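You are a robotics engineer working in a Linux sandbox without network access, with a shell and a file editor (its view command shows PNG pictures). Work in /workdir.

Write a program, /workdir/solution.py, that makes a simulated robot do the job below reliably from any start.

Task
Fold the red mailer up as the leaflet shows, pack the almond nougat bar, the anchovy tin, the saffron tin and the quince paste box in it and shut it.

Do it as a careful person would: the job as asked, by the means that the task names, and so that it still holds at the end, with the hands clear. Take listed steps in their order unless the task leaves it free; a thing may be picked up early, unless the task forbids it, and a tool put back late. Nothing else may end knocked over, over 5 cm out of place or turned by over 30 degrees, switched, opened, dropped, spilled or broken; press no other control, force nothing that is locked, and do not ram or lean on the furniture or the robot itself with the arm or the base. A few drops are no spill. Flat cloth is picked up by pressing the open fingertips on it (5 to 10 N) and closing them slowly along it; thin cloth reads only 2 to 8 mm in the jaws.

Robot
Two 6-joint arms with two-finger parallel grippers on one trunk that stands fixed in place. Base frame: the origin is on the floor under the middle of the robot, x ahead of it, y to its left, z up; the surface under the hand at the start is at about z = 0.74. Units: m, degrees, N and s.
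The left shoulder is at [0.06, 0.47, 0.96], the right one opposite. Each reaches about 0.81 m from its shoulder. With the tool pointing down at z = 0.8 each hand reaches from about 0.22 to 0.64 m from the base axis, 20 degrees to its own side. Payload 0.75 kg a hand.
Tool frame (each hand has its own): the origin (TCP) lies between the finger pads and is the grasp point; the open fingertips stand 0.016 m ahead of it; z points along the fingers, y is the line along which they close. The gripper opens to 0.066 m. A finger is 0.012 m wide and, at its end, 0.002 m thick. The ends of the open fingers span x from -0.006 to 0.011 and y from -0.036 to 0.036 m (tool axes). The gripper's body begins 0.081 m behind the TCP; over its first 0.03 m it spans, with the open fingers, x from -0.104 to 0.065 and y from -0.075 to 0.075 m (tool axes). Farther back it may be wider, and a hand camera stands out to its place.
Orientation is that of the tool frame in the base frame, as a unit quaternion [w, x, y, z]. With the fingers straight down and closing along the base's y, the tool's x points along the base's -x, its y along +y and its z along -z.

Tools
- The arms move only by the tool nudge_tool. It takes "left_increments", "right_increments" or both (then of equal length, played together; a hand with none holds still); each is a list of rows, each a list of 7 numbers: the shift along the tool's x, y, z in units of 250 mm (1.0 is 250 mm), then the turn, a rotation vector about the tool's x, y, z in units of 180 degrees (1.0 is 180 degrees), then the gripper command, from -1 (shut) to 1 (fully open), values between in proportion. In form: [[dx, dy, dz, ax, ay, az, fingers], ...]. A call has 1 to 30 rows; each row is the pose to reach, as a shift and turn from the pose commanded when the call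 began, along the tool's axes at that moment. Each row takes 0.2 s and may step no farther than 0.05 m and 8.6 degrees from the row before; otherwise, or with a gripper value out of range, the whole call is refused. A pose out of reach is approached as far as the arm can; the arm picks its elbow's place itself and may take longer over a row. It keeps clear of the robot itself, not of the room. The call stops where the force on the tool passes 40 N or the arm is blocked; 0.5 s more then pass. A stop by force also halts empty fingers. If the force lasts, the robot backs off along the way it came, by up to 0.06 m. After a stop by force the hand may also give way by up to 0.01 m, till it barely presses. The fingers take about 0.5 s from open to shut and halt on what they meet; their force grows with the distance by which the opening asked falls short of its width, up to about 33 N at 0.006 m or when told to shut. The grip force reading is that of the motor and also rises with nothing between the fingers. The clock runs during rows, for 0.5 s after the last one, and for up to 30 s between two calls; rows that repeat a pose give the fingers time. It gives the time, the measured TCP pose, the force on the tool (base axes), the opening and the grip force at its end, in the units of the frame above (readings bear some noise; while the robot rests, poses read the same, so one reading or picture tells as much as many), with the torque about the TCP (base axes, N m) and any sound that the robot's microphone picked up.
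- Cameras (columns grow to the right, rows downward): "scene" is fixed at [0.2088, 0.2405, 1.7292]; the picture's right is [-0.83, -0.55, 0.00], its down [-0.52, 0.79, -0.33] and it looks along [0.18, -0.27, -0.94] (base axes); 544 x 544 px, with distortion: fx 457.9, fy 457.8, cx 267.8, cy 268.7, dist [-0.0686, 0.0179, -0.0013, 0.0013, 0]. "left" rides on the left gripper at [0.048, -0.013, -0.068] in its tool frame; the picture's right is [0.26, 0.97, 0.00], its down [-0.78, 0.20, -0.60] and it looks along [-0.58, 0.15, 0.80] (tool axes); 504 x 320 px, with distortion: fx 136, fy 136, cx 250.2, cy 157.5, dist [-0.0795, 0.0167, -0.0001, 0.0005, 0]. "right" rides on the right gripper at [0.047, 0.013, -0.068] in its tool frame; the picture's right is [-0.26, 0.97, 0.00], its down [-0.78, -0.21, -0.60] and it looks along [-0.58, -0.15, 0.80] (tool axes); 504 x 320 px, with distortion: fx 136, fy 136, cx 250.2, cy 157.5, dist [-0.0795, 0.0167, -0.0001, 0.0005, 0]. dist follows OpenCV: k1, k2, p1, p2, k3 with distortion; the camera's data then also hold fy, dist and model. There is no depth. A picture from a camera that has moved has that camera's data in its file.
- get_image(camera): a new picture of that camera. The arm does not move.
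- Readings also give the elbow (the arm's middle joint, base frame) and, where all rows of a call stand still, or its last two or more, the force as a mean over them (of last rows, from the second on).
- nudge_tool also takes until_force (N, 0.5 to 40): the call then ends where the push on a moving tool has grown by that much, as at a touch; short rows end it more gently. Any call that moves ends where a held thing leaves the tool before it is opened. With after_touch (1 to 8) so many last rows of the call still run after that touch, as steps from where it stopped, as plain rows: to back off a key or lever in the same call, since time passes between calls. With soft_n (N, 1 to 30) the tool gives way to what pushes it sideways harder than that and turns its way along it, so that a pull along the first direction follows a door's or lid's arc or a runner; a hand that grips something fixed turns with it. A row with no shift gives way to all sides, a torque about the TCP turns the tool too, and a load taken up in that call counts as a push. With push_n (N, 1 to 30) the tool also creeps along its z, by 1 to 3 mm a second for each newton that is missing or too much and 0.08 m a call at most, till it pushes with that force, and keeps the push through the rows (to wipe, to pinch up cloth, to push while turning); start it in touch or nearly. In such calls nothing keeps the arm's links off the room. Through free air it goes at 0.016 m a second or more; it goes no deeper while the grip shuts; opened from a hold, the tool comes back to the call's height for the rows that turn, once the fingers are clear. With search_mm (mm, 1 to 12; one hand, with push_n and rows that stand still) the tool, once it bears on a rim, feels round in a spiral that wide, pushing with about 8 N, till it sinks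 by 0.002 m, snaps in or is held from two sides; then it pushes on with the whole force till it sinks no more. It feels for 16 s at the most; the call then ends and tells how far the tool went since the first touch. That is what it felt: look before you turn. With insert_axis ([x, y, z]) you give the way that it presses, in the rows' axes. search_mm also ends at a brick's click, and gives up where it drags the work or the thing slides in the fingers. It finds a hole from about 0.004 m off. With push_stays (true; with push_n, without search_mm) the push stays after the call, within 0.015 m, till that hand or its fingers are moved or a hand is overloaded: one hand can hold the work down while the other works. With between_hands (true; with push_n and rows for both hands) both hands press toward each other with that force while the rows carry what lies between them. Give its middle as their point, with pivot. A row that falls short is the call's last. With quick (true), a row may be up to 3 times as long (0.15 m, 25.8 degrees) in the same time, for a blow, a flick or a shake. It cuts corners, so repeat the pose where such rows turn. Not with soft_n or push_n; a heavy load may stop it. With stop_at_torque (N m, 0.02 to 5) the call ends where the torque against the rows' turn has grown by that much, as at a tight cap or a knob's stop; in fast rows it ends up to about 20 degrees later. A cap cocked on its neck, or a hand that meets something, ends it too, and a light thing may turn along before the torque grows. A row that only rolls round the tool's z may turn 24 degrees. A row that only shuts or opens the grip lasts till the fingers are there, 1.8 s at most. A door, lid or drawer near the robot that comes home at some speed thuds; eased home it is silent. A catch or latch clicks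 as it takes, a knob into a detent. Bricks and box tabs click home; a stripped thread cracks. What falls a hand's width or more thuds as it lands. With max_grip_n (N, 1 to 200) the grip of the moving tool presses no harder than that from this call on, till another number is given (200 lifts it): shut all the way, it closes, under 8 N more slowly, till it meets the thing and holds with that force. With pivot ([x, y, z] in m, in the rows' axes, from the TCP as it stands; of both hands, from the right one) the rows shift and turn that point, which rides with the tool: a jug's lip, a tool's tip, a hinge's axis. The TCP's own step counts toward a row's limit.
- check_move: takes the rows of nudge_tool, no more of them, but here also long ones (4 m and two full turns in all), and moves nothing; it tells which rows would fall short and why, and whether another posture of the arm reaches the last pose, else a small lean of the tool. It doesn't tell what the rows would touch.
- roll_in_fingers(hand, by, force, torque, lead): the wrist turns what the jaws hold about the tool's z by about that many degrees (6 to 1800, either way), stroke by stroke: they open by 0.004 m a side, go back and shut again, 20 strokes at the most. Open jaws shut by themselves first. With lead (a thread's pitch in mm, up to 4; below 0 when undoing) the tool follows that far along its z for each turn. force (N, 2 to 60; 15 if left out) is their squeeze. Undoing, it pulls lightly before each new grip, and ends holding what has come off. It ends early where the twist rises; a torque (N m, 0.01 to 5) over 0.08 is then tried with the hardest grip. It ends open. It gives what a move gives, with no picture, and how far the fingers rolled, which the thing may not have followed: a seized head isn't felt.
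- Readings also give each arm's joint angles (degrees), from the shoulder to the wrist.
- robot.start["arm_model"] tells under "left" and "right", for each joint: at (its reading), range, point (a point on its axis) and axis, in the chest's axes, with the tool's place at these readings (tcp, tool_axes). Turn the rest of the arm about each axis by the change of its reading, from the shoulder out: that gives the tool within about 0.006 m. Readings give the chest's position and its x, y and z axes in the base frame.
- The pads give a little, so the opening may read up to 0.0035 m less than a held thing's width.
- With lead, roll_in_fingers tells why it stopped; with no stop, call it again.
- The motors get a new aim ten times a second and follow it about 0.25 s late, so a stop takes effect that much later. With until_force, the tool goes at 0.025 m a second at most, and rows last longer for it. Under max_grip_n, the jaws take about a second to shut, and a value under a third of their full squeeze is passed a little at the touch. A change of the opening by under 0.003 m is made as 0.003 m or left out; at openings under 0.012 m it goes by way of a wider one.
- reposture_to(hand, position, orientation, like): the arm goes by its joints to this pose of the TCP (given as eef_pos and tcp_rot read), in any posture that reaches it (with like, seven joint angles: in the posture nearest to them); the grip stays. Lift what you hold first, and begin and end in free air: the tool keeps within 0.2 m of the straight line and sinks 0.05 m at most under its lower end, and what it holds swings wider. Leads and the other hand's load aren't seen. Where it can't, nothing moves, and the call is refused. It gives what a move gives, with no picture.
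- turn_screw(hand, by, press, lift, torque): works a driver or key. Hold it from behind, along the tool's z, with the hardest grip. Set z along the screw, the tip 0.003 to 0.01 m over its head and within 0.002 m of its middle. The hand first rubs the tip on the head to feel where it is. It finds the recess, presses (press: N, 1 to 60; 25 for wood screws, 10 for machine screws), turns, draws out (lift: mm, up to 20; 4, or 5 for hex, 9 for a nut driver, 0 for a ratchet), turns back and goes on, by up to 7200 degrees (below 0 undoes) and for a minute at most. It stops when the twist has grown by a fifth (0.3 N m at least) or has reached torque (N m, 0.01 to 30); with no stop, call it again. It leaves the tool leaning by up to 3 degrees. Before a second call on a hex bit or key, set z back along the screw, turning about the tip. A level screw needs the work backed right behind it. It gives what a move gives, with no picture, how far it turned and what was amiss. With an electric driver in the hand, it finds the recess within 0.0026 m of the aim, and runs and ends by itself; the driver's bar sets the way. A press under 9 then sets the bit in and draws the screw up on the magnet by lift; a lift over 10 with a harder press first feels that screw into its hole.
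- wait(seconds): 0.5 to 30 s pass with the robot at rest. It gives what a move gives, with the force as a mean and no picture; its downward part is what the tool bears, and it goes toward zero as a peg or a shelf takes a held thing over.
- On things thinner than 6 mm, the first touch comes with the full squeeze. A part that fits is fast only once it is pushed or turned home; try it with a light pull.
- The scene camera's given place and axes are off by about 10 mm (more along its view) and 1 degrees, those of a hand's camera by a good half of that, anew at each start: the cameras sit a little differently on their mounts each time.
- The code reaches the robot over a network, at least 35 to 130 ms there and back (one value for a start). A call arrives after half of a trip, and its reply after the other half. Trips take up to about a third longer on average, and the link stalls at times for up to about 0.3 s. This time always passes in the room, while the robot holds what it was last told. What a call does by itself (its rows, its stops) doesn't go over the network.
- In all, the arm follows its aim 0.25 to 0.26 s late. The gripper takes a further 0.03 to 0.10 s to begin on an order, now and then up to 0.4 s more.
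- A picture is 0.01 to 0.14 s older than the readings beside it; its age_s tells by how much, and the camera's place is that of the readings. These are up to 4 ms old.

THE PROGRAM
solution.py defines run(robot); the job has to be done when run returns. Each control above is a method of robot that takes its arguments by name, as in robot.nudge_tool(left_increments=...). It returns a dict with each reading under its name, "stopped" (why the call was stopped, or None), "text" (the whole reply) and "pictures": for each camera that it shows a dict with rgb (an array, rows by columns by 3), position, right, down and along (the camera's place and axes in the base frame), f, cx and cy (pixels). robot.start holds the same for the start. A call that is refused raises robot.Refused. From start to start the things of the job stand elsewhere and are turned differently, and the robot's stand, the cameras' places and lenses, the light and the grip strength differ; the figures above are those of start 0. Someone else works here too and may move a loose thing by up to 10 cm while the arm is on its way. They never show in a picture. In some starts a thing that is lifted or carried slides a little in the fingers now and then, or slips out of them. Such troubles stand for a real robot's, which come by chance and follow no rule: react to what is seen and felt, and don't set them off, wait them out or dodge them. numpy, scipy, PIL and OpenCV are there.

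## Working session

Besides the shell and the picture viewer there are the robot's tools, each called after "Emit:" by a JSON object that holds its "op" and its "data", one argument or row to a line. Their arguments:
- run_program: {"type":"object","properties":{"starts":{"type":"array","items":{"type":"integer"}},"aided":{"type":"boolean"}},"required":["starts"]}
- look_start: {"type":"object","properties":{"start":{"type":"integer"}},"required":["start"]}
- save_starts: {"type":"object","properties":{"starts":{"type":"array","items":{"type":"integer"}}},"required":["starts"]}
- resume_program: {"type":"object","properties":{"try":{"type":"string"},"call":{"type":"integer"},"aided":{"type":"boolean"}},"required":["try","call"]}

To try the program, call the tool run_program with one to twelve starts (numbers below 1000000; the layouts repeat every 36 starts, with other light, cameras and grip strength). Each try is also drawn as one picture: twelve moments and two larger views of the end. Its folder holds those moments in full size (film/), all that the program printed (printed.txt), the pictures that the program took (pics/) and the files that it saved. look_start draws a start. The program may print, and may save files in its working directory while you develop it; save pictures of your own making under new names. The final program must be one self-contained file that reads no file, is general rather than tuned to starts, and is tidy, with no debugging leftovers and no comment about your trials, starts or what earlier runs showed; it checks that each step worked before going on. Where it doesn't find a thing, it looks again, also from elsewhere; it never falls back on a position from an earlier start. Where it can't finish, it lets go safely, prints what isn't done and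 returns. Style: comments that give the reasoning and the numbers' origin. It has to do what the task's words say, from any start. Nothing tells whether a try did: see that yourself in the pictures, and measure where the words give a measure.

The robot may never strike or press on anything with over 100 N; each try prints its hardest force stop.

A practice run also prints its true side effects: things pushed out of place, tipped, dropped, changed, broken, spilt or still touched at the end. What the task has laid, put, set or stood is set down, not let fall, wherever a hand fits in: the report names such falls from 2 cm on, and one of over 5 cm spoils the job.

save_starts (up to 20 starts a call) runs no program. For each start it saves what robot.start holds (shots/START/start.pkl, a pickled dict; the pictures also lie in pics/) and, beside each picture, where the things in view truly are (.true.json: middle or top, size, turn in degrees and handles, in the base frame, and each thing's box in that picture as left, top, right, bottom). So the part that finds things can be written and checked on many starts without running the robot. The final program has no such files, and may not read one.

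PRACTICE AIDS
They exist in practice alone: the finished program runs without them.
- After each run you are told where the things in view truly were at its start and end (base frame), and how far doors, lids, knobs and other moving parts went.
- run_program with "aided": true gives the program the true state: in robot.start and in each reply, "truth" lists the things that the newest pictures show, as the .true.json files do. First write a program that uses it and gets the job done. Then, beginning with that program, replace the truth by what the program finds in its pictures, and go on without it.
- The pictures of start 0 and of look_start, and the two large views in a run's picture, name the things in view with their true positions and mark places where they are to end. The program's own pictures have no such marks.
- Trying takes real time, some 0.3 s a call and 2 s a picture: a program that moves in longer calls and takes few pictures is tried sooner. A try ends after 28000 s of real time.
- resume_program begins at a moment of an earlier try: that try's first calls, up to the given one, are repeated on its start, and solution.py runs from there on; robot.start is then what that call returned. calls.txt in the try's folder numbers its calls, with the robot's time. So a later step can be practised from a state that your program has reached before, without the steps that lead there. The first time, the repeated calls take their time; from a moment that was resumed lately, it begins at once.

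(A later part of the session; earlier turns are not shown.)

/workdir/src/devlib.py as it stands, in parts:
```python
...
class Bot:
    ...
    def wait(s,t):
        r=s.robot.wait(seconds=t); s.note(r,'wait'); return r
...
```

```bash
cd /workdir && ls && cat src/devlib.py && cat src/dev2.py && cat mk.py
```

```text
exp
mk.py
pics
pv.py
runs
shots
solution.py
src
start0
v
import numpy as np, time, pickle, os, cv2
from scipy.spatial.transform import Rotation as Rot
np.set_printoptions(precision=4, suppress=True, linewidth=160)
A=lambda *a: np.array(a,float)
def unit(v): v=np.asarray(v,float); return v/np.linalg.norm(v)
def rv(v): return Rot.from_rotvec(v).as_matrix()
def rlog(R): return Rot.from_matrix(R).as_rotvec()
def Rx(d): return rv([np.radians(d),0,0])
def Ry(d): return rv([0,np.radians(d),0])
def Rz(d): return rv([0,0,np.radians(d)])
def q2R(q): return Rot.from_quat([q[1],q[2],q[3],q[0]]).as_matrix()
def R2q(R): x,y,z,w=Rot.from_matrix(R).as_quat(); return [float(w),float(x),float(y),float(z)]
DOWN=np.diag([-1.,1,-1])
def frame(z,y):
    z=unit(z); y=np.asarray(y,float); y=unit(y-z*(y@z)); return np.column_stack([np.cross(y,z),y,z])
class Bot:
    def __init__(s,robot,state=None):
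        s.robot=robot; s.r=robot.start; s.log=[]; s.T={}; s.n=0
        s.cmd={h:[np.array(s.r[h+'_eef_pos']),q2R(s.r[h+'_tcp_rot']),1.0] for h in ('left','right')}
        if state: s.cmd=state['cmd']; s.n=state['n']; s.T=state['T']
        s.note(s.r,'start',False)
    def note(s,r,kind,count=True):
        s.n+=count
        if 'left_eef_pos' in r: s.r=r
        for t in r.get('truth') or []: s.T[t['name']]=t
        s.log.append(dict(n=s.n,kind=kind,cmd={h:[c[0].copy(),c[1].copy(),c[2]] for h,c in s.cmd.items()},r={k:v for k,v in r.items() if k!='pictures'},T=dict(s.T),
            pics=r.get('pictures',{})))
    def save(s): pickle.dump(s.log,open('log.pkl','wb'))
    def pos(s,h): return np.array(s.r[h+'_eef_pos'])
    def rot(s,h): return q2R(s.r[h+'_tcp_rot'])
    def force(s,h): return np.array(s.r[h+'_wrist_force'])
    def pic(s,c):
        r=s.robot.get_image(camera=c); s.note(r,'pic'); return r['pictures'][c]
    def wait(s,t):
        r=s.robot.wait(seconds=t); s.note(r,'wait'); return r
    def repost(s,h,p,R,like=None):
        kw=dict(like=list(like)) if like is not None else {}
        r=s.robot.reposture_to(hand=h,position=[float(v) for v in p],orientation=R2q(R),**kw)
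        s.cmd[h][0]=np.array(p,float); s.cmd[h][1]=R.copy(); s.note(r,'repost'); return r
    def move(s,left=None,right=None,step=0.03,turn=7.,hold=0,**kw):
        """left/right: list of (p,R,g) way points (None keeps); equal length if both."""
        W={h:(w if isinstance(w,list) else [w]) for h,w in (('left',left),('right',right)) if w is not None}
        n=max(len(w) for w in W.values()); cur={h:list(s.cmd[h]) for h in W}; rows={h:[] for h in W}
        for i in range(n):
            nxt={}
            for h,w in W.items():
                wp=w[min(i,len(w)-1)]; nxt[h]=[cur[h][k] if wp[k] is None else wp[k] for k in range(3)]
                nxt[h][0]=np.array(nxt[h][0],float)
            k=max(1,*[int(np.ceil(max(np.linalg.norm(nxt[h][0]-cur[h][0])/step,np.degrees(np.linalg.norm(rlog(cur[h][1].T@nxt[h][1])))/turn)-1e-9)) for h in W])
            for h in W:
                d=rlog(cur[h][1].T@nxt[h][1])
                for j in range(1,k+1): rows[h].append([cur[h][0]+(nxt[h][0]-cur[h][0])*j/k,cur[h][1]@rv(d*j/k),nxt[h][2]])
            cur=nxt
        for h in W: rows[h]+=[rows[h][-1]]*hold
        N=len(rows[h]); i=0
        while i<N:
            m=min(30,N-i)
            while any(np.linalg.norm(rlog(s.cmd[h][1].T@x[1]))>2.8 for h in W for x in rows[h][i:i+m]): m-=1
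            args={}
            for h in W:
                p0,R0,_=s.cmd[h]
                args[h+'_increments']=[[float(v) for v in (*(R0.T@(p-p0)/0.25),*(rlog(R0.T@R)/np.pi),g)] for p,R,g in rows[h][i:i+m]]
            r=s.robot.nudge_tool(**args,**kw)
            for h in W: s.cmd[h]=list(rows[h][i+m-1])
            if r['stopped']:
                print('STOP',s.n+1,r['stopped'][:70])
                for h in W: s.cmd[h][0]=np.array(r[h+'_eef_pos']); s.cmd[h][1]=q2R(r[h+'_tcp_rot'])
            s.note(r,'move')
            ex=[k for k in r if k not in s.log[0]['r'] and 'joints allow' not in k and k not in('pictures','truth') and 'mean force' not in k and 'stop' not in k]
            if ex: print('  extra',s.n,{k:r[k] for k in ex})
            if r['stopped']: break
            i+=m
        return r
    def show(s,h,tag=''):
        print(s.n,tag,h,'p',s.pos(h),'err',((s.pos(h)-s.cmd[h][0])*1e3).round(1),'rot',np.degrees(rlog(s.rot(h)@s.cmd[h][1].T)).round(1),'F',s.force(h))
    def angles(s,cams=('scene',)):
        got={}
        for c in cams:
            s.pic(c)
            for t in s.log[-1]['r'].get('truth') or []:
                if 'now' in t: got[t['name'][11:]]=t['now']
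        m=s.T.get('red mailer')
        print(s.n,'t',s.r['time'],'box',m['centre'],m['yaw'],m['tilt'],{k:v for k,v in got.items() if abs(v)>0.6})
class Kin:
    def __init__(s,start,h):
        m=start['arm_model'][h]; k=[0,1,3,4,5,6]; c=np.array(start['chest position'])
        s.at=np.radians(np.array(m['at'])[k]); s.lim=np.radians(np.array(m['range'])[k]); s.pt=np.array(m['point'])[k]+c
        s.ax=np.array([unit(m['axis'][i]) for i in k]); s.tcp=np.array(m['tcp'])+c; u,_,v=np.linalg.svd(np.array(m['tool_axes']).T); s.R=u@v
    def fk(s,q):
        R=np.eye(3); t=np.zeros(3); P=[]; X=[]
        for i in range(6):
            P.append(R@s.pt[i]+t); X.append(R@s.ax[i]); Q=rv(s.ax[i]*(q[i]-s.at[i])); t=t+R@(s.pt[i]-Q@s.pt[i]); R=R@Q
        p=R@s.tcp+t; P=np.array(P); X=np.array(X)
        return p,R@s.R,np.vstack([np.cross(X,p-P).T,X.T]),P
    def ik(s,p,R,q,lim=True):
        q=q.copy()
        for _ in range(60):
            a,B,J,_=s.fk(q); e=np.r_[p-a,0.3*rlog(R@B.T)]
            if np.linalg.norm(e)<1e-5: break
            J[3:]*=0.3; d=J.T@np.linalg.solve(J@J.T+1e-5*np.eye(6),e); q+=d*min(1,0.4/np.abs(d).max())
            if lim: q=np.clip(q,s.lim[:,0],s.lim[:,1])
        return q,np.linalg.norm(e)
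def jq(r,h): return np.radians(np.array(r[h+'_joint angles'])[[0,1,3,4,5,6]])
CAL={5:{'left':(A(0.73,-0.58,0.56,-0.96,-0.78,0.6),A(.0175,.0081,.0093),A(10.2,3.1,-5.7),A(.34,-.39,-.13)),'right':(A(1.03,1.1,-0.92,-3.08,1.39,-0.75),A(-.0445,-.0132,.0031),A(-6.8,-6.9,8.7),A(-.09,-.43,-.02))}}
PLAY=np.radians(A(.3,.65,.5,.3,.2,.4)); BIAS=np.radians(A(0,0,-.2,-.2,0,0))
class Bot2(Bot):
    def setup(s,cal):
        s.K={h:Kin(START or s.robot.start,h) for h in s.cmd}; s.cal=cal; s.qd={}; s.ps={}
        for h in s.cmd:
            s.qd[h]=s.q(h); s.ps[h]=np.zeros(6)
            if STATE and 'qd' in STATE: s.qd[h]=STATE['qd'][h]; s.ps[h]=STATE['ps'][h]
    def note(s,r,kind,count=True):
        super().note(r,kind,count)
        if hasattr(s,'qd'): s.log[-1].update(qd=dict(s.qd),ps=dict(s.ps))
    def q(s,h): return s.K[h].ik(s.pos(h),s.rot(h),jq(s.r,h),False)[0]
    def off(s,h,q):
        p0,R0,J,P=s.K[h].fk(q); o,g=s.cal[h][:2]
        lever=lambda i,c: -np.cross(J[3:,i],c-P[i])[2]
        return np.radians(o)+A(0,g[0]*(lever(1,(P[2]+P[4]+p0)/3)-.3),g[1]*(lever(2,(P[4]+p0)/2)-.25),0,g[2]*lever(4,p0),0)
    def true(s,h,q=None):
        q=s.q(h) if q is None else q; return s.K[h].fk(q+s.off(h,q))[:2]
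    def go(s,left=None,right=None,step=0.03,turn=7.,hold=1,ff=1.,**kw):
        W={h:(w if isinstance(w,list) else [w]) for h,w in (('left',left),('right',right)) if w is not None}
        n=max(len(w) for w in W.values()); cur={h:[*s.true(h,s.qd[h]),s.cmd[h][2]] for h in W}; rows={h:[] for h in W}
        for i in range(n):
            nxt={}
            for h,w in W.items():
                wp=w[min(i,len(w)-1)]; nxt[h]=[cur[h][k] if wp[k] is None else wp[k] for k in range(3)]
            k=max(1,*[int(np.ceil(max(np.linalg.norm(nxt[h][0]-cur[h][0])/step,np.degrees(np.linalg.norm(rlog(cur[h][1].T@nxt[h][1])))/turn)-1e-9)) for h in W])
            for h in W:
                d=rlog(cur[h][1].T@nxt[h][1]); K=s.K[h]
                for j in range(1,k+1):
                    o=s.off(h,s.qd[h]); q,e=K.ik(cur[h][0]+(nxt[h][0]-cur[h][0])*j/k,cur[h][1]@rv(d*j/k),s.qd[h]+o,False); q=q-o
                    if e>1e-3 or (q<K.lim[:,0]+.01).any() or (q>K.lim[:,1]-.015).any(): print('UNREACH',h,np.degrees(q).round(0)); raise SystemExit
                    s.ps[h]=np.clip(s.ps[h]+(q-s.qd[h])/np.radians(.08),-1,1); s.qd[h]=q
                    rows[h].append((*K.fk(q+ff*(PLAY*s.ps[h]+BIAS))[:2],nxt[h][2]))
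            cur=nxt
        r=s.move(**rows,step=.049,turn=8.5,hold=hold,**kw)
        if r['stopped']:
            for h in W: s.qd[h]=s.q(h); s.ps[h]=np.zeros(6)
        return r
    def sh(s,h,tag='',pt=A(0,0,.016)):
        p,R=s.true(h); pd,Rd=s.true(h,s.qd[h]); t=p+R@pt
        print(s.n,tag,h[0],'tip',(s.M.T@(t-s.c)*1e3).round(1),'err',(s.M.T@(t-pd-Rd@pt)*1e3).round(1),'dq',np.degrees(s.q(h)-s.qd[h]).round(1),'F',(s.M.T@s.force(h)).round(0))
    def box(s):
        m=s.T['red mailer']; s.c=A(m['centre'][0],m['centre'][1],0.74)
        ps=[(np.array(t['pivot'])[:2],n) for n,t in s.T.items() if 'pivot' in t]
        s.M=Rz(m['yaw']+90)
    def W(s,x,y,z,R,g=None,pt=A(0,0,.016)):
        """way point: tool point pt at mailer coords (mm), R in mailer axes"""
        R=s.M@R; return (s.c+s.M@A(x,y,z)*1e-3-R@pt,R,g)
#!/usr/bin/env python3
"""mk.py exp/x.py [try call]: dev solution = devlib + experiment (+ saved state)"""
import sys,pickle,base64
src=open('/workdir/src/devlib.py').read()+open('/workdir/src/dev2.py').read()
enc=lambda o:"pickle.loads(__import__('base64').b64decode(%r))"%base64.b64encode(pickle.dumps(o))
st='None'
if len(sys.argv)>2:
    L=pickle.load(open(f'/workdir/runs/{sys.argv[2]}/log.pkl','rb')); e=[x for x in L if x['n']==int(sys.argv[3])][-1]
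    st=enc({k:v for k,v in e.items() if k not in('r','pics')})
S=pickle.load(open('/workdir/shots/5/start.pkl','rb')); S.pop('pictures')
src+='\nSTATE='+st+'\nSTART='+enc(S)+'\n'+open(sys.argv[1]).read()+'''
def run(robot):
    b=Bot2(robot,STATE); t0=time.time(); b.setup(CAL[5]); b.box()
    try: main(b)
    except SystemExit: pass
    finally: b.save(); print('real',round(time.time()-t0))
'''
open('/workdir/solution.py','w').write(src)
```

```bash
cd /workdir && cat src/an.py && cat src/vis0.py && cat pv.py && cat exp/e7.py && ls runs && cat shots/5/pics/000_scene.true.json | head -150
```

```text
import sys; sys.path.insert(0,'/workdir/src')
from devlib import *
import json,glob
def load(run,n,c):
    d=run if '/' in run else f'/workdir/runs/{run}'
    p=json.load(open(f'{d}/pics/{n:03d}_{c}.json')); p={k:(np.array(v) if isinstance(v,list) else v) for k,v in p.items()}
    p['rgb']=cv2.imread(f'{d}/pics/{n:03d}_{c}.png')[:,:,::-1].copy(); return p
def camR(p): 
    R=np.column_stack([p['right'],p['down'],p['along']]); u,_,v=np.linalg.svd(R); return u@v
def proj(p,X,R=None,t=None):
    R=camR(p) if R is None else R; t=p['position'] if t is None else t
    Y=(np.asarray(X)-t)@R; z=np.maximum(Y[...,2],1e-4); x=Y[...,0]/z; y=Y[...,1]/z; r2=x*x+y*y; k1,k2,p1,p2,k3=p['dist']
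    f=1+k1*r2+k2*r2*r2
    return np.stack([p['f']*(x*f+2*p1*x*y+p2*(r2+2*x*x))+p['cx'],p['fy']*(y*f+p1*(r2+2*y*y)+2*p2*x*y)+p['cy']],-1)
def ortho(p,c,yaw,xr,yr,res,z,R=None,t=None):
    xs=np.arange(xr[1],xr[0],-res); ys=np.arange(yr[1],yr[0],-res)
    X,Y=np.meshgrid(xs,ys,indexing='ij'); P=np.stack([X,Y,0*X],-1)@Rz(yaw).T+A(c[0],c[1],z)
    uv=proj(p,P,R,t).astype(np.float32); return cv2.remap(p['rgb'],uv[...,0],uv[...,1],cv2.INTER_CUBIC)
def sv(n,im): cv2.imwrite(f'/workdir/v/{n}.png',np.ascontiguousarray(im[:,:,::-1]))
def grid(ims,n):
    h=max(i.shape[0] for i in ims); w=max(i.shape[1] for i in ims)
    ims=[np.pad(i,((0,h-i.shape[0]),(0,w-i.shape[1]),(0,0))) for i in ims]
    while len(ims)%n: ims.append(ims[0]*0)
    return np.vstack([np.hstack(ims[i:i+n]) for i in range(0,len(ims),n)])
def LOG(run): return pickle.load(open(f'/workdir/runs/{run}/log.pkl','rb'))
exec(open('/workdir/src/dev2.py').read())
S5=pickle.load(open('/workdir/shots/5/start.pkl','rb')); STATE=None; START=S5
class Fake:
    start=S5
B=Bot2(Fake); B.setup(CAL[5])
def truepose(r,h): B.r=r; return B.true(h)
def truecam(r,h,p):
    B.r=r; pt,Rt=B.pos(h),B.rot(h); p1,R1=B.true(h); c=B.cal[h]
    return R1@rv(np.radians(c[3]))@Rt.T@camR(p),p1+R1@(Rt.T@(p['position']-pt)+c[2]*1e-3)
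from an import *
from scipy import ndimage as ndi
from scipy.optimize import least_squares
def half():
    P=[(.283,0),(.283,.064)]+[(.265+.018*np.cos(a),.064+.018*np.sin(a)) for a in np.radians([22,45,68,90])]
    P+=[(.2316,.082),(.2316,.0875),(.2235,.0875),(.207,.136),(.167,.136),(.150,.127),(.134,.115),(.124,.103),(.119,.090),(.116,.095),(.111,.126),(.098,.150),(.064,.150),(.059,.1563),(.0555,.158),(.054,.2195),
        (-.054,.2195),(-.0555,.158),(-.059,.1563),(-.064,.150),(-.098,.150),(-.111,.126),(-.1165,.095),(-.1165,.010),(-.113,.009),(-.108,.005),(-.1065,0)]
    return np.array(P)
def outline(step=.004):
    H=half(); P=np.vstack([H,H[::-1]*[1,-1]]); pts=[];nr=[]
    for a,b in zip(P[:-1],P[1:]):
        l=np.linalg.norm(b-a)
        if l<.008: continue
        n=int(l/step); d=(b-a)/l
        for t in (np.arange(n)+.5)/n: pts.append(a+(b-a)*t); nr.append([d[1],-d[0]])
    return np.array(pts),np.array(nr)
def redness(rgb):
    f=rgb.astype(np.float32)+6; r,g,b=f[...,0],f[...,1],f[...,2]
    return (r-2*g+b)/(r+g+b)*3
def fitcam(p,c,yaw,mask=None,verbose=False):
    pts,nr=outline(); M=Rz(yaw); X=np.c_[pts,np.full(len(pts),.002)]@M.T+A(c[0],c[1],.74); N=np.c_[nr,0*nr[:,0]]@M.T
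    F=cv2.GaussianBlur(redness(p['rgb']),(0,0),.6); V=p['rgb'].max(2).astype(np.float32); R0=camR(p); t0=p['position']; x=np.zeros(6)
    pose=lambda x:(rv(x[:3])@R0,t0+x[3:])
    for rad in (22,16,10,6,4,3,2.5):
        R,t=pose(x); u=proj(p,X,R,t); n=proj(p,X+N*1e-3,R,t)-u; tg=proj(p,X+np.cross(N,[0,0,1])*1e-3,R,t)-u
        m=np.c_[tg[:,1],-tg[:,0]]; m/=np.linalg.norm(m,axis=1)[:,None]+1e-9; m*=np.sign((m*n).sum(1))[:,None]
        s=np.arange(-rad-2,rad+2.01,.5); S=u[:,None]+m[:,None]*s[:,None]
        smp=lambda I:ndi.map_coordinates(I,[S[...,1],S[...,0]],order=1,cval=np.nan)
        f=smp(F); v=smp(V); g=f[:,:-8]-f[:,8:]; ok=(np.minimum(v[:,:-8],v[:,8:])>60)&(f[:,:-8]>.35)&(f[:,8:]<.25)
        g2=f[:,2:-6]-f[:,6:-2]
        g2=np.where(ok,g2,0); g2=np.nan_to_num(g2); k=g2.argmax(1); good=(g2.max(1)>.2)&(((X-t)@R)[:,2]>.03)
        w=np.maximum(g2-0.6*g2.max(1,keepdims=True),0)*(abs(np.arange(g2.shape[1])-k[:,None])<5); d=(w*s[4:-4]).sum(1)/(w.sum(1)+1e-9)
        q=u+m*d[:,None]
        def res(x):
            R,t=pose(x); e=((proj(p,X[good],R,t)-q[good])*m[good]).sum(1); sc=max(.6,rad/5)
            return np.r_[np.sign(e)*np.sqrt(np.log1p((e/sc)**2)),x[:3]/.07,x[3:]/.015]
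        x=least_squares(res,x,x_scale=[.01]*3+[.002]*3,max_nfev=8).x
    R,t=pose(x); e=((proj(p,X,R,t)-q)*m).sum(1)
    return R,t,good,e,q,X
#!/usr/bin/env python3
import sys; sys.path.insert(0,'/workdir/src')
from an import *
run=sorted(os.listdir('/workdir/runs'))[-1] if sys.argv[1]=='.' else sys.argv[1]
L=LOG(run); want=[int(a) for a in sys.argv[2:]]; ims=[]
for e in L[1:]:
    for c,p in e['pics'].items():
        if want and e['n'] not in want: continue
        im=p['rgb'].copy()
        if c=='scene':
            m=e['T'].get('red mailer'); u=proj(p,np.array(m['centre'])+A(0.03,0,.03)) if m else A(272,272)
            x=int(np.clip(u[0]-126,0,544-252)); y=int(np.clip(u[1]-80,0,544-160)); im=cv2.resize(im[y:y+160,x:x+252],None,fx=2,fy=2,interpolation=cv2.INTER_CUBIC)
        cv2.putText(im,f"{e['n']} {c}",(4,16),0,0.55,(255,255,0),2); ims.append(im)
sv('a',grid(ims,3 if len(ims)!=4 else 2))
def main(b):
    p=b.robot.start['pictures']['right']; Rt=b.rot('right'); cp=Rt.T@(p['position']-b.pos('right')); cR=Rt.T@np.column_stack([p['right'],p['down'],p['along']])
    u,_,v=np.linalg.svd(cR); cR=u@v
    b.repost('right',A(.35,-.3,1.0),DOWN); b.qd['right']=b.K['right'].ik(A(.35,-.3,1.0),DOWN,b.q('right'))[0]
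    R=frame([0,1,-0.25],[1,0,0]); 
    if R[2,0]<0: R=frame([0,1,-0.25],[-1,0,0])
    b.go(right=(A(.36,-.10,.93),R,1),left=(A(.36,.10,.86),DOWN,1),step=.04,turn=7.5)
    for a in (0,45,90,135,-45,-90):
        b.go(left=(A(.36,.08,.86),Rz(a)@DOWN,1),turn=7.5); b.pic('right')
    b.pic('scene')
003_start5
004_start5
005_start5
006_start5
007_start5
008_start5
009_start5
010_start5
011_start5
{"time_s": 0.0, "things": [{"name": "red mailer", "centre": [0.344, 0.061, 0.741], "size": [0.196, 0.118, 0.003], "yaw": -80.0, "tilt": 0, "foot_top_z": [0.74, 0.743], "box": [132, 285, 245, 372]}, {"name": "almond nougat bar", "centre": [0.395, -0.266, 0.752], "size": [0.135, 0.046, 0.017], "yaw": 75.0, "tilt": 0, "foot_top_z": [0.744, 0.761], "box": [313, 264, 384, 295]}, {"name": "red mailer inside", "top": [0.348, 0.061, 0.743], "size": [0.152, 0.091], "yaw": -80.0}, {"name": "anchovy tin", "centre": [0.47, -0.287, 0.752], "size": [0.1, 0.046, 0.017], "yaw": 75.0, "tilt": 0, "foot_top_z": [0.744, 0.761], "box": [325, 229, 377, 258]}, {"name": "saffron tin", "centre": [0.555, -0.354, 0.752], "size": [0.052, 0.036, 0.016], "yaw": 165.0, "tilt": 0, "foot_top_z": [0.744, 0.76], "box": [365, 188, 385, 215]}, {"name": "quince paste box", "centre": [0.577, -0.273, 0.752], "size": [0.064, 0.046, 0.017], "yaw": 165.0, "tilt": 0, "foot_top_z": [0.744, 0.761], "box": [323, 180, 348, 213]}, {"name": "red mailer back wall", "centre": [0.431, 0.075, 0.741], "moves": "turns", "axis": [0.17, -0.99, 0.0], "pivot": [0.403, 0.07, 0.741], "now": -0.0, "shut_open": [90.0, 0.0], "box": [132, 270, 226, 314]}, {"name": "red mailer front wall", "centre": [0.258, 0.046, 0.741], "moves": "turns", "axis": [-0.17, 0.99, 0.0], "pivot": [0.286, 0.051, 0.741], "now": 0.0, "shut_open": [90.0, 0.0], "box": [148,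 341, 253, 401]}, {"name": "red mailer right outer wall", "centre": [0.365, -0.065, 0.741], "moves": "turns", "axis": [-0.99, -0.17, 0.0], "pivot": [0.361, -0.036, 0.741], "now": -0.0, "shut_open": [90.0, 0.0], "box": [228, 277, 274, 341]}, {"name": "red mailer right back ear", "centre": [0.45, -0.044, 0.741], "handles": [[0.449, -0.066, 0.741]], "moves": "turns", "axis": [-0.99, -0.17, 0.0], "pivot": [0.448, -0.018, 0.741], "now": 0.0, "shut_open": [90.0, 0.0], "box": [221, 258, 251, 285]}, {"name": "red mailer right front ear", "centre": [0.279, -0.073, 0.741], "handles": [[0.286, -0.093, 0.741]], "moves": "turns", "axis": [-0.99, -0.17, 0.0], "pivot": [0.273, -0.048, 0.741], "now": -0.0, "shut_open": [90.0, 0.0], "box": [244, 335, 277, 369]}, {"name": "red mailer left outer wall", "centre": [0.323, 0.186, 0.741], "moves": "turns", "axis": [0.99, 0.17, 0.0], "pivot": [0.328, 0.158, 0.741], "now": -0.0, "shut_open": [90.0, 0.0], "box": [102, 314, 147, 381]}, {"name": "black treats tray", "centre": [0.489, -0.292, 0.746], "size": [0.19, 0.29, 0.013], "yaw": 75.0, "tilt": 0, "foot_top_z": [0.74, 0.753], "box": [299, 167, 402, 308]}, {"name": "red mailer right wall top", "centre": [0.371, -0.097, 0.741], "moves": "turns", "axis": [-0.99, -0.17, 0.0], "pivot": [0.37, -0.094, 0.741], "now": 0.0, "shut_open": [90.0, 0.0], "box": [256, 278, 276, 330]}, {"name": "red mailer left back ear", "centre": [0.41, 0.194, 0.741], "handles": [[0.403, 0.214, 0.741]], "moves": "turns", "axis": [0.99, 0.17, 0.0], "pivot": [0.416, 0.169, 0.741], "now": 0.0, "shut_open": [90.0, 0.0], "box": [104, 296, 132, 321]}, {"name": "red mailer left front ear", "centre": [0.239, 0.166, 0.741], "handles": [[0.239, 0.187, 0.741]], "moves": "turns", "axis": [0.99, 0.17, 0.0], "pivot": [0.241, 0.14, 0.741],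 "now": -0.0, "shut_open": [90.0, 0.0], "box": [122, 372, 156, 403]}]}
```

View /workdir/start0/pics/000_scene.png

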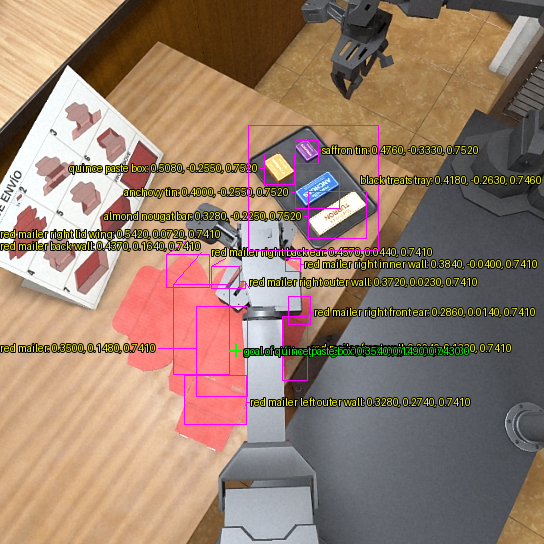

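```bash
cd /workdir && cat > solution.py <<'E'
import time
def run(robot):
    t0=time.time()
    robot.wait(seconds=5); t1=time.time()
    robot.nudge_tool(left_increments=[[0,0,-0.004*i,0,0,0,1] for i in range(1,26)]); t2=time.time()
    robot.get_image(camera='left'); t3=time.time()
    print(round(t0%10000),round(t1-t0,1),round(t2-t1,1),round(t3-t2,1))
E
```

```text
(no output)
```

Emit:
{"op": "run_program", "data": {
  "starts": [5,6,7],
  "aided": true
}}

```text
start 5: the program ran to its end; ended at 11 s after 3 calls; force stops 0; side effects: none; picture: runs/012_start5/film.png
truly, at the start (base frame, m): red mailer middle [0.344, 0.061, 0.741], turned -80.0 degrees; almond nougat bar middle [0.395, -0.266, 0.752], turned 75.0 degrees; red mailer inside top [0.348, 0.061, 0.743], turned -80.0 degrees; anchovy tin middle [0.47, -0.287, 0.752], turned 75.0 degrees; saffron tin middle [0.555, -0.354, 0.752], turned 165.0 degrees; quince paste box middle [0.577, -0.273, 0.752], turned 165.0 degrees; red mailer back wall middle [0.431, 0.075, 0.741], turned to -0.0 degrees (shut 90.0, open 0.0); red mailer front wall middle [0.258, 0.046, 0.741], turned to 0.0 degrees (shut 90.0, open 0.0); red mailer right outer wall middle [0.365, -0.065, 0.741], turned to -0.0 degrees (shut 90.0, open 0.0); red mailer right back ear middle [0.45, -0.044, 0.741], turned to 0.0 degrees (shut 90.0, open 0.0); red mailer right front ear middle [0.279, -0.073, 0.741], turned to -0.0 degrees (shut 90.0, open 0.0); red mailer left outer wall middle [0.323, 0.186, 0.741], turned to -0.0 degrees (shut 90.0, open 0.0); black treats tray middle [0.489, -0.292, 0.746], turned 75.0 degrees; red mailer right wall top middle [0.371, -0.097, 0.741], turned to 0.0 degrees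 (shut 90.0, open 0.0); red mailer left back ear middle [0.41, 0.194, 0.741], turned to 0.0 degrees (shut 90.0, open 0.0); red mailer left front ear middle [0.239, 0.166, 0.741], turned to -0.0 degrees (shut 90.0, open 0.0)
truly, at the end (base frame, m): red mailer middle [0.344, 0.061, 0.741], turned -80.0 degrees; almond nougat bar middle [0.395, -0.266, 0.752], turned 75.0 degrees; red mailer inside top [0.348, 0.061, 0.743], turned -80.0 degrees; anchovy tin middle [0.47, -0.287, 0.752], turned 75.0 degrees; saffron tin middle [0.555, -0.354, 0.752], turned 165.0 degrees; quince paste box middle [0.577, -0.273, 0.752], turned 165.0 degrees; black treats tray middle [0.489, -0.292, 0.746], turned 75.0 degrees; red mailer back wall middle [0.431, 0.075, 0.741], turned to -0.0 degrees (shut 90.0, open 0.0); red mailer front wall middle [0.258, 0.046, 0.741], turned to 0.0 degrees (shut 90.0, open 0.0); red mailer right outer wall middle [0.365, -0.065, 0.741], turned to -0.0 degrees (shut 90.0, open 0.0); red mailer right back ear middle [0.45, -0.044, 0.741], turned to 0.0 degrees (shut 90.0, open 0.0); red mailer left outer wall middle [0.323, 0.186, 0.741], turned to -0.0 degrees (shut 90.0, open 0.0); red mailer right front ear middle [0.279, -0.073, 0.741], turned to -0.0 degrees (shut 90.0, open 0.0); red mailer right wall top middle [0.371, -0.097, 0.741], turned to 0.0 degrees (shut 90.0, open 0.0); red mailer left back ear middle [0.41, 0.194, 0.741], turned to 0.0 degrees (shut 90.0, open 0.0); red mailer left front ear middle [0.239, 0.166, 0.741], turned to -0.0 degrees (shut 90.0, open 0.0)
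truly, parts that move: red mailer back wall turns from 90 (shut) to 0 (open) degrees: -0 at the start, -0 to -0 on the way, -0 at the end; red mailer front wall turns from 90 (shut) to 0 (open) degrees: 0 at the start, 0 to 0 on the way, 0 at the end; red mailer right outer wall turns from 90 (shut) to 0 (open) degrees: -0 at the start, -0 to -0 on the way, -0 at the end; red mailer right back ear turns from 90 (shut) to 0 (open) degrees: 0 at the start, 0 to 0 on the way, 0 at the end; red mailer right front ear turns from 90 (shut) to 0 (open) degrees: -0 at the start, -0 to -0 on the way, -0 at the end; red mailer left outer wall turns from 90 (shut) to 0 (open) degrees: -0 at the start, -0 to -0 on the way, -0 at the end; red mailer right wall top turns from 90 (shut) to 0 (open) degrees: 0 at the start, 0 to 0 on the way, 0 at the end; red mailer left back ear turns from 90 (shut) to 0 (open) degrees: 0 at the start, 0 to 0 on the way, 0 at the end
3120 14.8 11.6 1.4

start 6: the program ran to its end; ended at 11 s after 3 calls; force stops 0; side effects: none; picture: runs/012_start6/film.png
truly, at the start (base frame, m): red mailer middle [0.29, 0.251, 0.741], turned -80.0 degrees; almond nougat bar middle [0.301, -0.044, 0.752], turned 23.0 degrees; red mailer inside top [0.294, 0.252, 0.743], turned -80.0 degrees; anchovy tin middle [0.332, -0.116, 0.752], turned 23.0 degrees; saffron tin middle [0.333, -0.224, 0.752], turned 113.0 degrees; quince paste box middle [0.41, -0.191, 0.752], turned 113.0 degrees; red mailer right back ear middle [0.396, 0.147, 0.741], turned to 0.0 degrees (shut 90.0, open 0.0); red mailer right outer wall middle [0.312, 0.126, 0.741], turned to -0.0 degrees (shut 90.0, open 0.0); red mailer back wall middle [0.377, 0.266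, 0.741], turned to -0.0 degrees (shut 90.0, open 0.0); red mailer right lid wing middle [0.482, 0.174, 0.741], turned to 0.0 degrees (shut 90.0, open 0.0); red mailer right wall top middle [0.318, 0.094, 0.741], turned to 0.0 degrees (shut 90.0, open 0.0); red mailer right inner wall middle [0.323, 0.062, 0.741], turned to 0.0 degrees (shut 90.0, open 0.0); red mailer lid middle [0.462, 0.281, 0.741], turned to -0.0 degrees (shut 90.0, open 0.0); black treats tray middle [0.34, -0.134, 0.746], turned 23.0 degrees; red mailer right front ear middle [0.226, 0.117, 0.741], turned to -0.0 degrees (shut 90.0, open 0.0); red mailer front wall middle [0.204, 0.236, 0.741], turned to 0.0 degrees (shut 90.0, open 0.0)
truly, at the end (base frame, m): red mailer middle [0.29, 0.251, 0.741], turned -80.0 degrees; almond nougat bar middle [0.301, -0.044, 0.752], turned 23.0 degrees; red mailer inside top [0.294, 0.252, 0.743], turned -80.0 degrees; anchovy tin middle [0.332, -0.116, 0.752], turned 23.0 degrees; saffron tin middle [0.333, -0.224, 0.752], turned 113.0 degrees; quince paste box middle [0.41, -0.191, 0.752], turned 113.0 degrees; red mailer right back ear middle [0.396, 0.147, 0.741], turned to 0.0 degrees (shut 90.0, open 0.0); red mailer right outer wall middle [0.312, 0.126, 0.741], turned to -0.0 degrees (shut 90.0, open 0.0); red mailer back wall middle [0.377, 0.266, 0.741], turned to -0.0 degrees (shut 90.0, open 0.0); black treats tray middle [0.34, -0.134, 0.746], turned 23.0 degrees; red mailer right lid wing middle [0.482, 0.174, 0.741], turned to 0.0 degrees (shut 90.0, open 0.0); red mailer right wall top middle [0.318, 0.094, 0.741], turned to 0.0 degrees (shut 90.0, open 0.0); red mailer right inner wall middle [0.323, 0.062, 0.741], turned to 0.0 degrees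 (shut 90.0, open 0.0); red mailer lid middle [0.462, 0.281, 0.741], turned to -0.0 degrees (shut 90.0, open 0.0); red mailer right front ear middle [0.226, 0.117, 0.741], turned to -0.0 degrees (shut 90.0, open 0.0); red mailer front wall middle [0.204, 0.236, 0.741], turned to 0.0 degrees (shut 90.0, open 0.0)
truly, parts that move: red mailer right back ear turns from 90 (shut) to 0 (open) degrees: 0 at the start, 0 to 0 on the way, 0 at the end; red mailer right outer wall turns from 90 (shut) to 0 (open) degrees: -0 at the start, -0 to -0 on the way, -0 at the end; red mailer back wall turns from 90 (shut) to 0 (open) degrees: -0 at the start, -0 to -0 on the way, -0 at the end; red mailer right lid wing turns from 90 (shut) to 0 (open) degrees: 0 at the start, 0 to 0 on the way, 0 at the end; red mailer right wall top turns from 90 (shut) to 0 (open) degrees: 0 at the start, 0 to 0 on the way, 0 at the end; red mailer right inner wall turns from 90 (shut) to 0 (open) degrees: 0 at the start, 0 to 0 on the way, 0 at the end; red mailer lid turns from 90 (shut) to 0 (open) degrees: -0 at the start, -0 to -0 on the way, -0 at the end; red mailer right front ear turns from 90 (shut) to 0 (open) degrees: -0 at the start, -0 to -0 on the way, -0 at the end
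3120 14.8 11.6 1.4

start 7: the program ran to its end; ended at 11 s after 3 calls; force stops 0; side effects: none; picture: runs/012_start7/film.png
truly, at the start (base frame, m): red mailer middle [0.253, 0.152, 0.741], turned -91.0 degrees; almond nougat bar middle [0.217, -0.215, 0.752], turned 91.0 degrees; red mailer inside top [0.257, 0.152, 0.743], turned -91.0 degrees; anchovy tin middle [0.295, -0.214, 0.752], turned 91.0 degrees; saffron tin middle [0.396, -0.254, 0.752], turned -179.0 degrees; quince paste box middle [0.394, -0.17, 0.752], turned -179.0 degrees; red mailer right back ear middle [0.337, 0.03, 0.741], turned to 0.0 degrees (shut 90.0, open 0.0); red mailer right lid wing middle [0.426, 0.041, 0.741], turned to 0.0 degrees (shut 90.0, open 0.0); red mailer back wall middle [0.341, 0.151, 0.741], turned to -0.0 degrees (shut 90.0, open 0.0); red mailer right outer wall middle [0.25, 0.025, 0.741], turned to -0.0 degrees (shut 90.0, open 0.0); red mailer right wall top middle [0.25, -0.007, 0.741], turned to 0.0 degrees (shut 90.0, open 0.0); red mailer lid middle [0.427, 0.149, 0.741], turned to -0.0 degrees (shut 90.0, open 0.0); red mailer right inner wall middle [0.249, -0.039, 0.741], turned to 0.0 degrees (shut 90.0, open 0.0); black treats tray middle [0.315, -0.214, 0.746], turned 91.0 degrees; red mailer tuck flap middle [0.51, 0.148, 0.741], turned to -0.0 degrees (shut 90.0, open 0.0); red mailer right front ear middle [0.164, 0.033, 0.741], turned to -0.0 degrees (shut 90.0, open 0.0)
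truly, at the end (base frame, m): red mailer middle [0.253, 0.152, 0.741], turned -91.0 degrees; almond nougat bar middle [0.217, -0.215, 0.752], turned 91.0 degrees; red mailer inside top [0.257, 0.152, 0.743], turned -91.0 degrees; anchovy tin middle [0.295, -0.214, 0.752], turned 91.0 degrees; saffron tin middle [0.396, -0.254, 0.752], turned -179.0 degrees; quince paste box middle [0.394, -0.17, 0.752], turned -179.0 degrees; red mailer right back ear middle [0.337, 0.03, 0.741], turned to 0.0 degrees (shut 90.0, open 0.0); red mailer right lid wing middle [0.426, 0.041, 0.741], turned to 0.0 degrees (shut 90.0, open 0.0); red mailer back wall middle [0.341, 0.151, 0.741], turned to -0.0 degrees (shut 90.0, open 0.0); red mailer right outer wall middle [0.25, 0.025, 0.741], turned to -0.0 degrees (shut 90.0, open 0.0); red mailer right wall top middle [0.25, -0.007, 0.741], turned to 0.0 degrees (shut 90.0, open 0.0); red mailer lid middle [0.427, 0.149, 0.741], turned to -0.0 degrees (shut 90.0, open 0.0); black treats tray middle [0.315, -0.214, 0.746], turned 91.0 degrees; red mailer right inner wall middle [0.249, -0.039, 0.741], turned to 0.0 degrees (shut 90.0, open 0.0); red mailer tuck flap middle [0.51, 0.148, 0.741], turned to -0.0 degrees (shut 90.0, open 0.0); red mailer right front ear middle [0.164, 0.033, 0.741], turned to -0.0 degrees (shut 90.0, open 0.0)
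truly, parts that move: red mailer right back ear turns from 90 (shut) to 0 (open) degrees: 0 at the start, 0 to 0 on the way, 0 at the end; red mailer right lid wing turns from 90 (shut) to 0 (open) degrees: 0 at the start, 0 to 0 on the way, 0 at the end; red mailer back wall turns from 90 (shut) to 0 (open) degrees: -0 at the start, -0 to -0 on the way, -0 at the end; red mailer right outer wall turns from 90 (shut) to 0 (open) degrees: -0 at the start, -0 to -0 on the way, -0 at the end; red mailer right wall top turns from 90 (shut) to 0 (open) degrees: 0 at the start, 0 to 0 on the way, 0 at the end; red mailer lid turns from 90 (shut) to 0 (open) degrees: -0 at the start, -0 to -0 on the way, -0 at the end; red mailer right inner wall turns from 90 (shut) to 0 (open) degrees: 0 at the start, 0 to 0 on the way, 0 at the end; red mailer tuck flap turns from 90 (shut) to 0 (open) degrees: -0 at the start, -0 to -0 on the way, -0 at the end
3117 16.8 12.3 1.7
```

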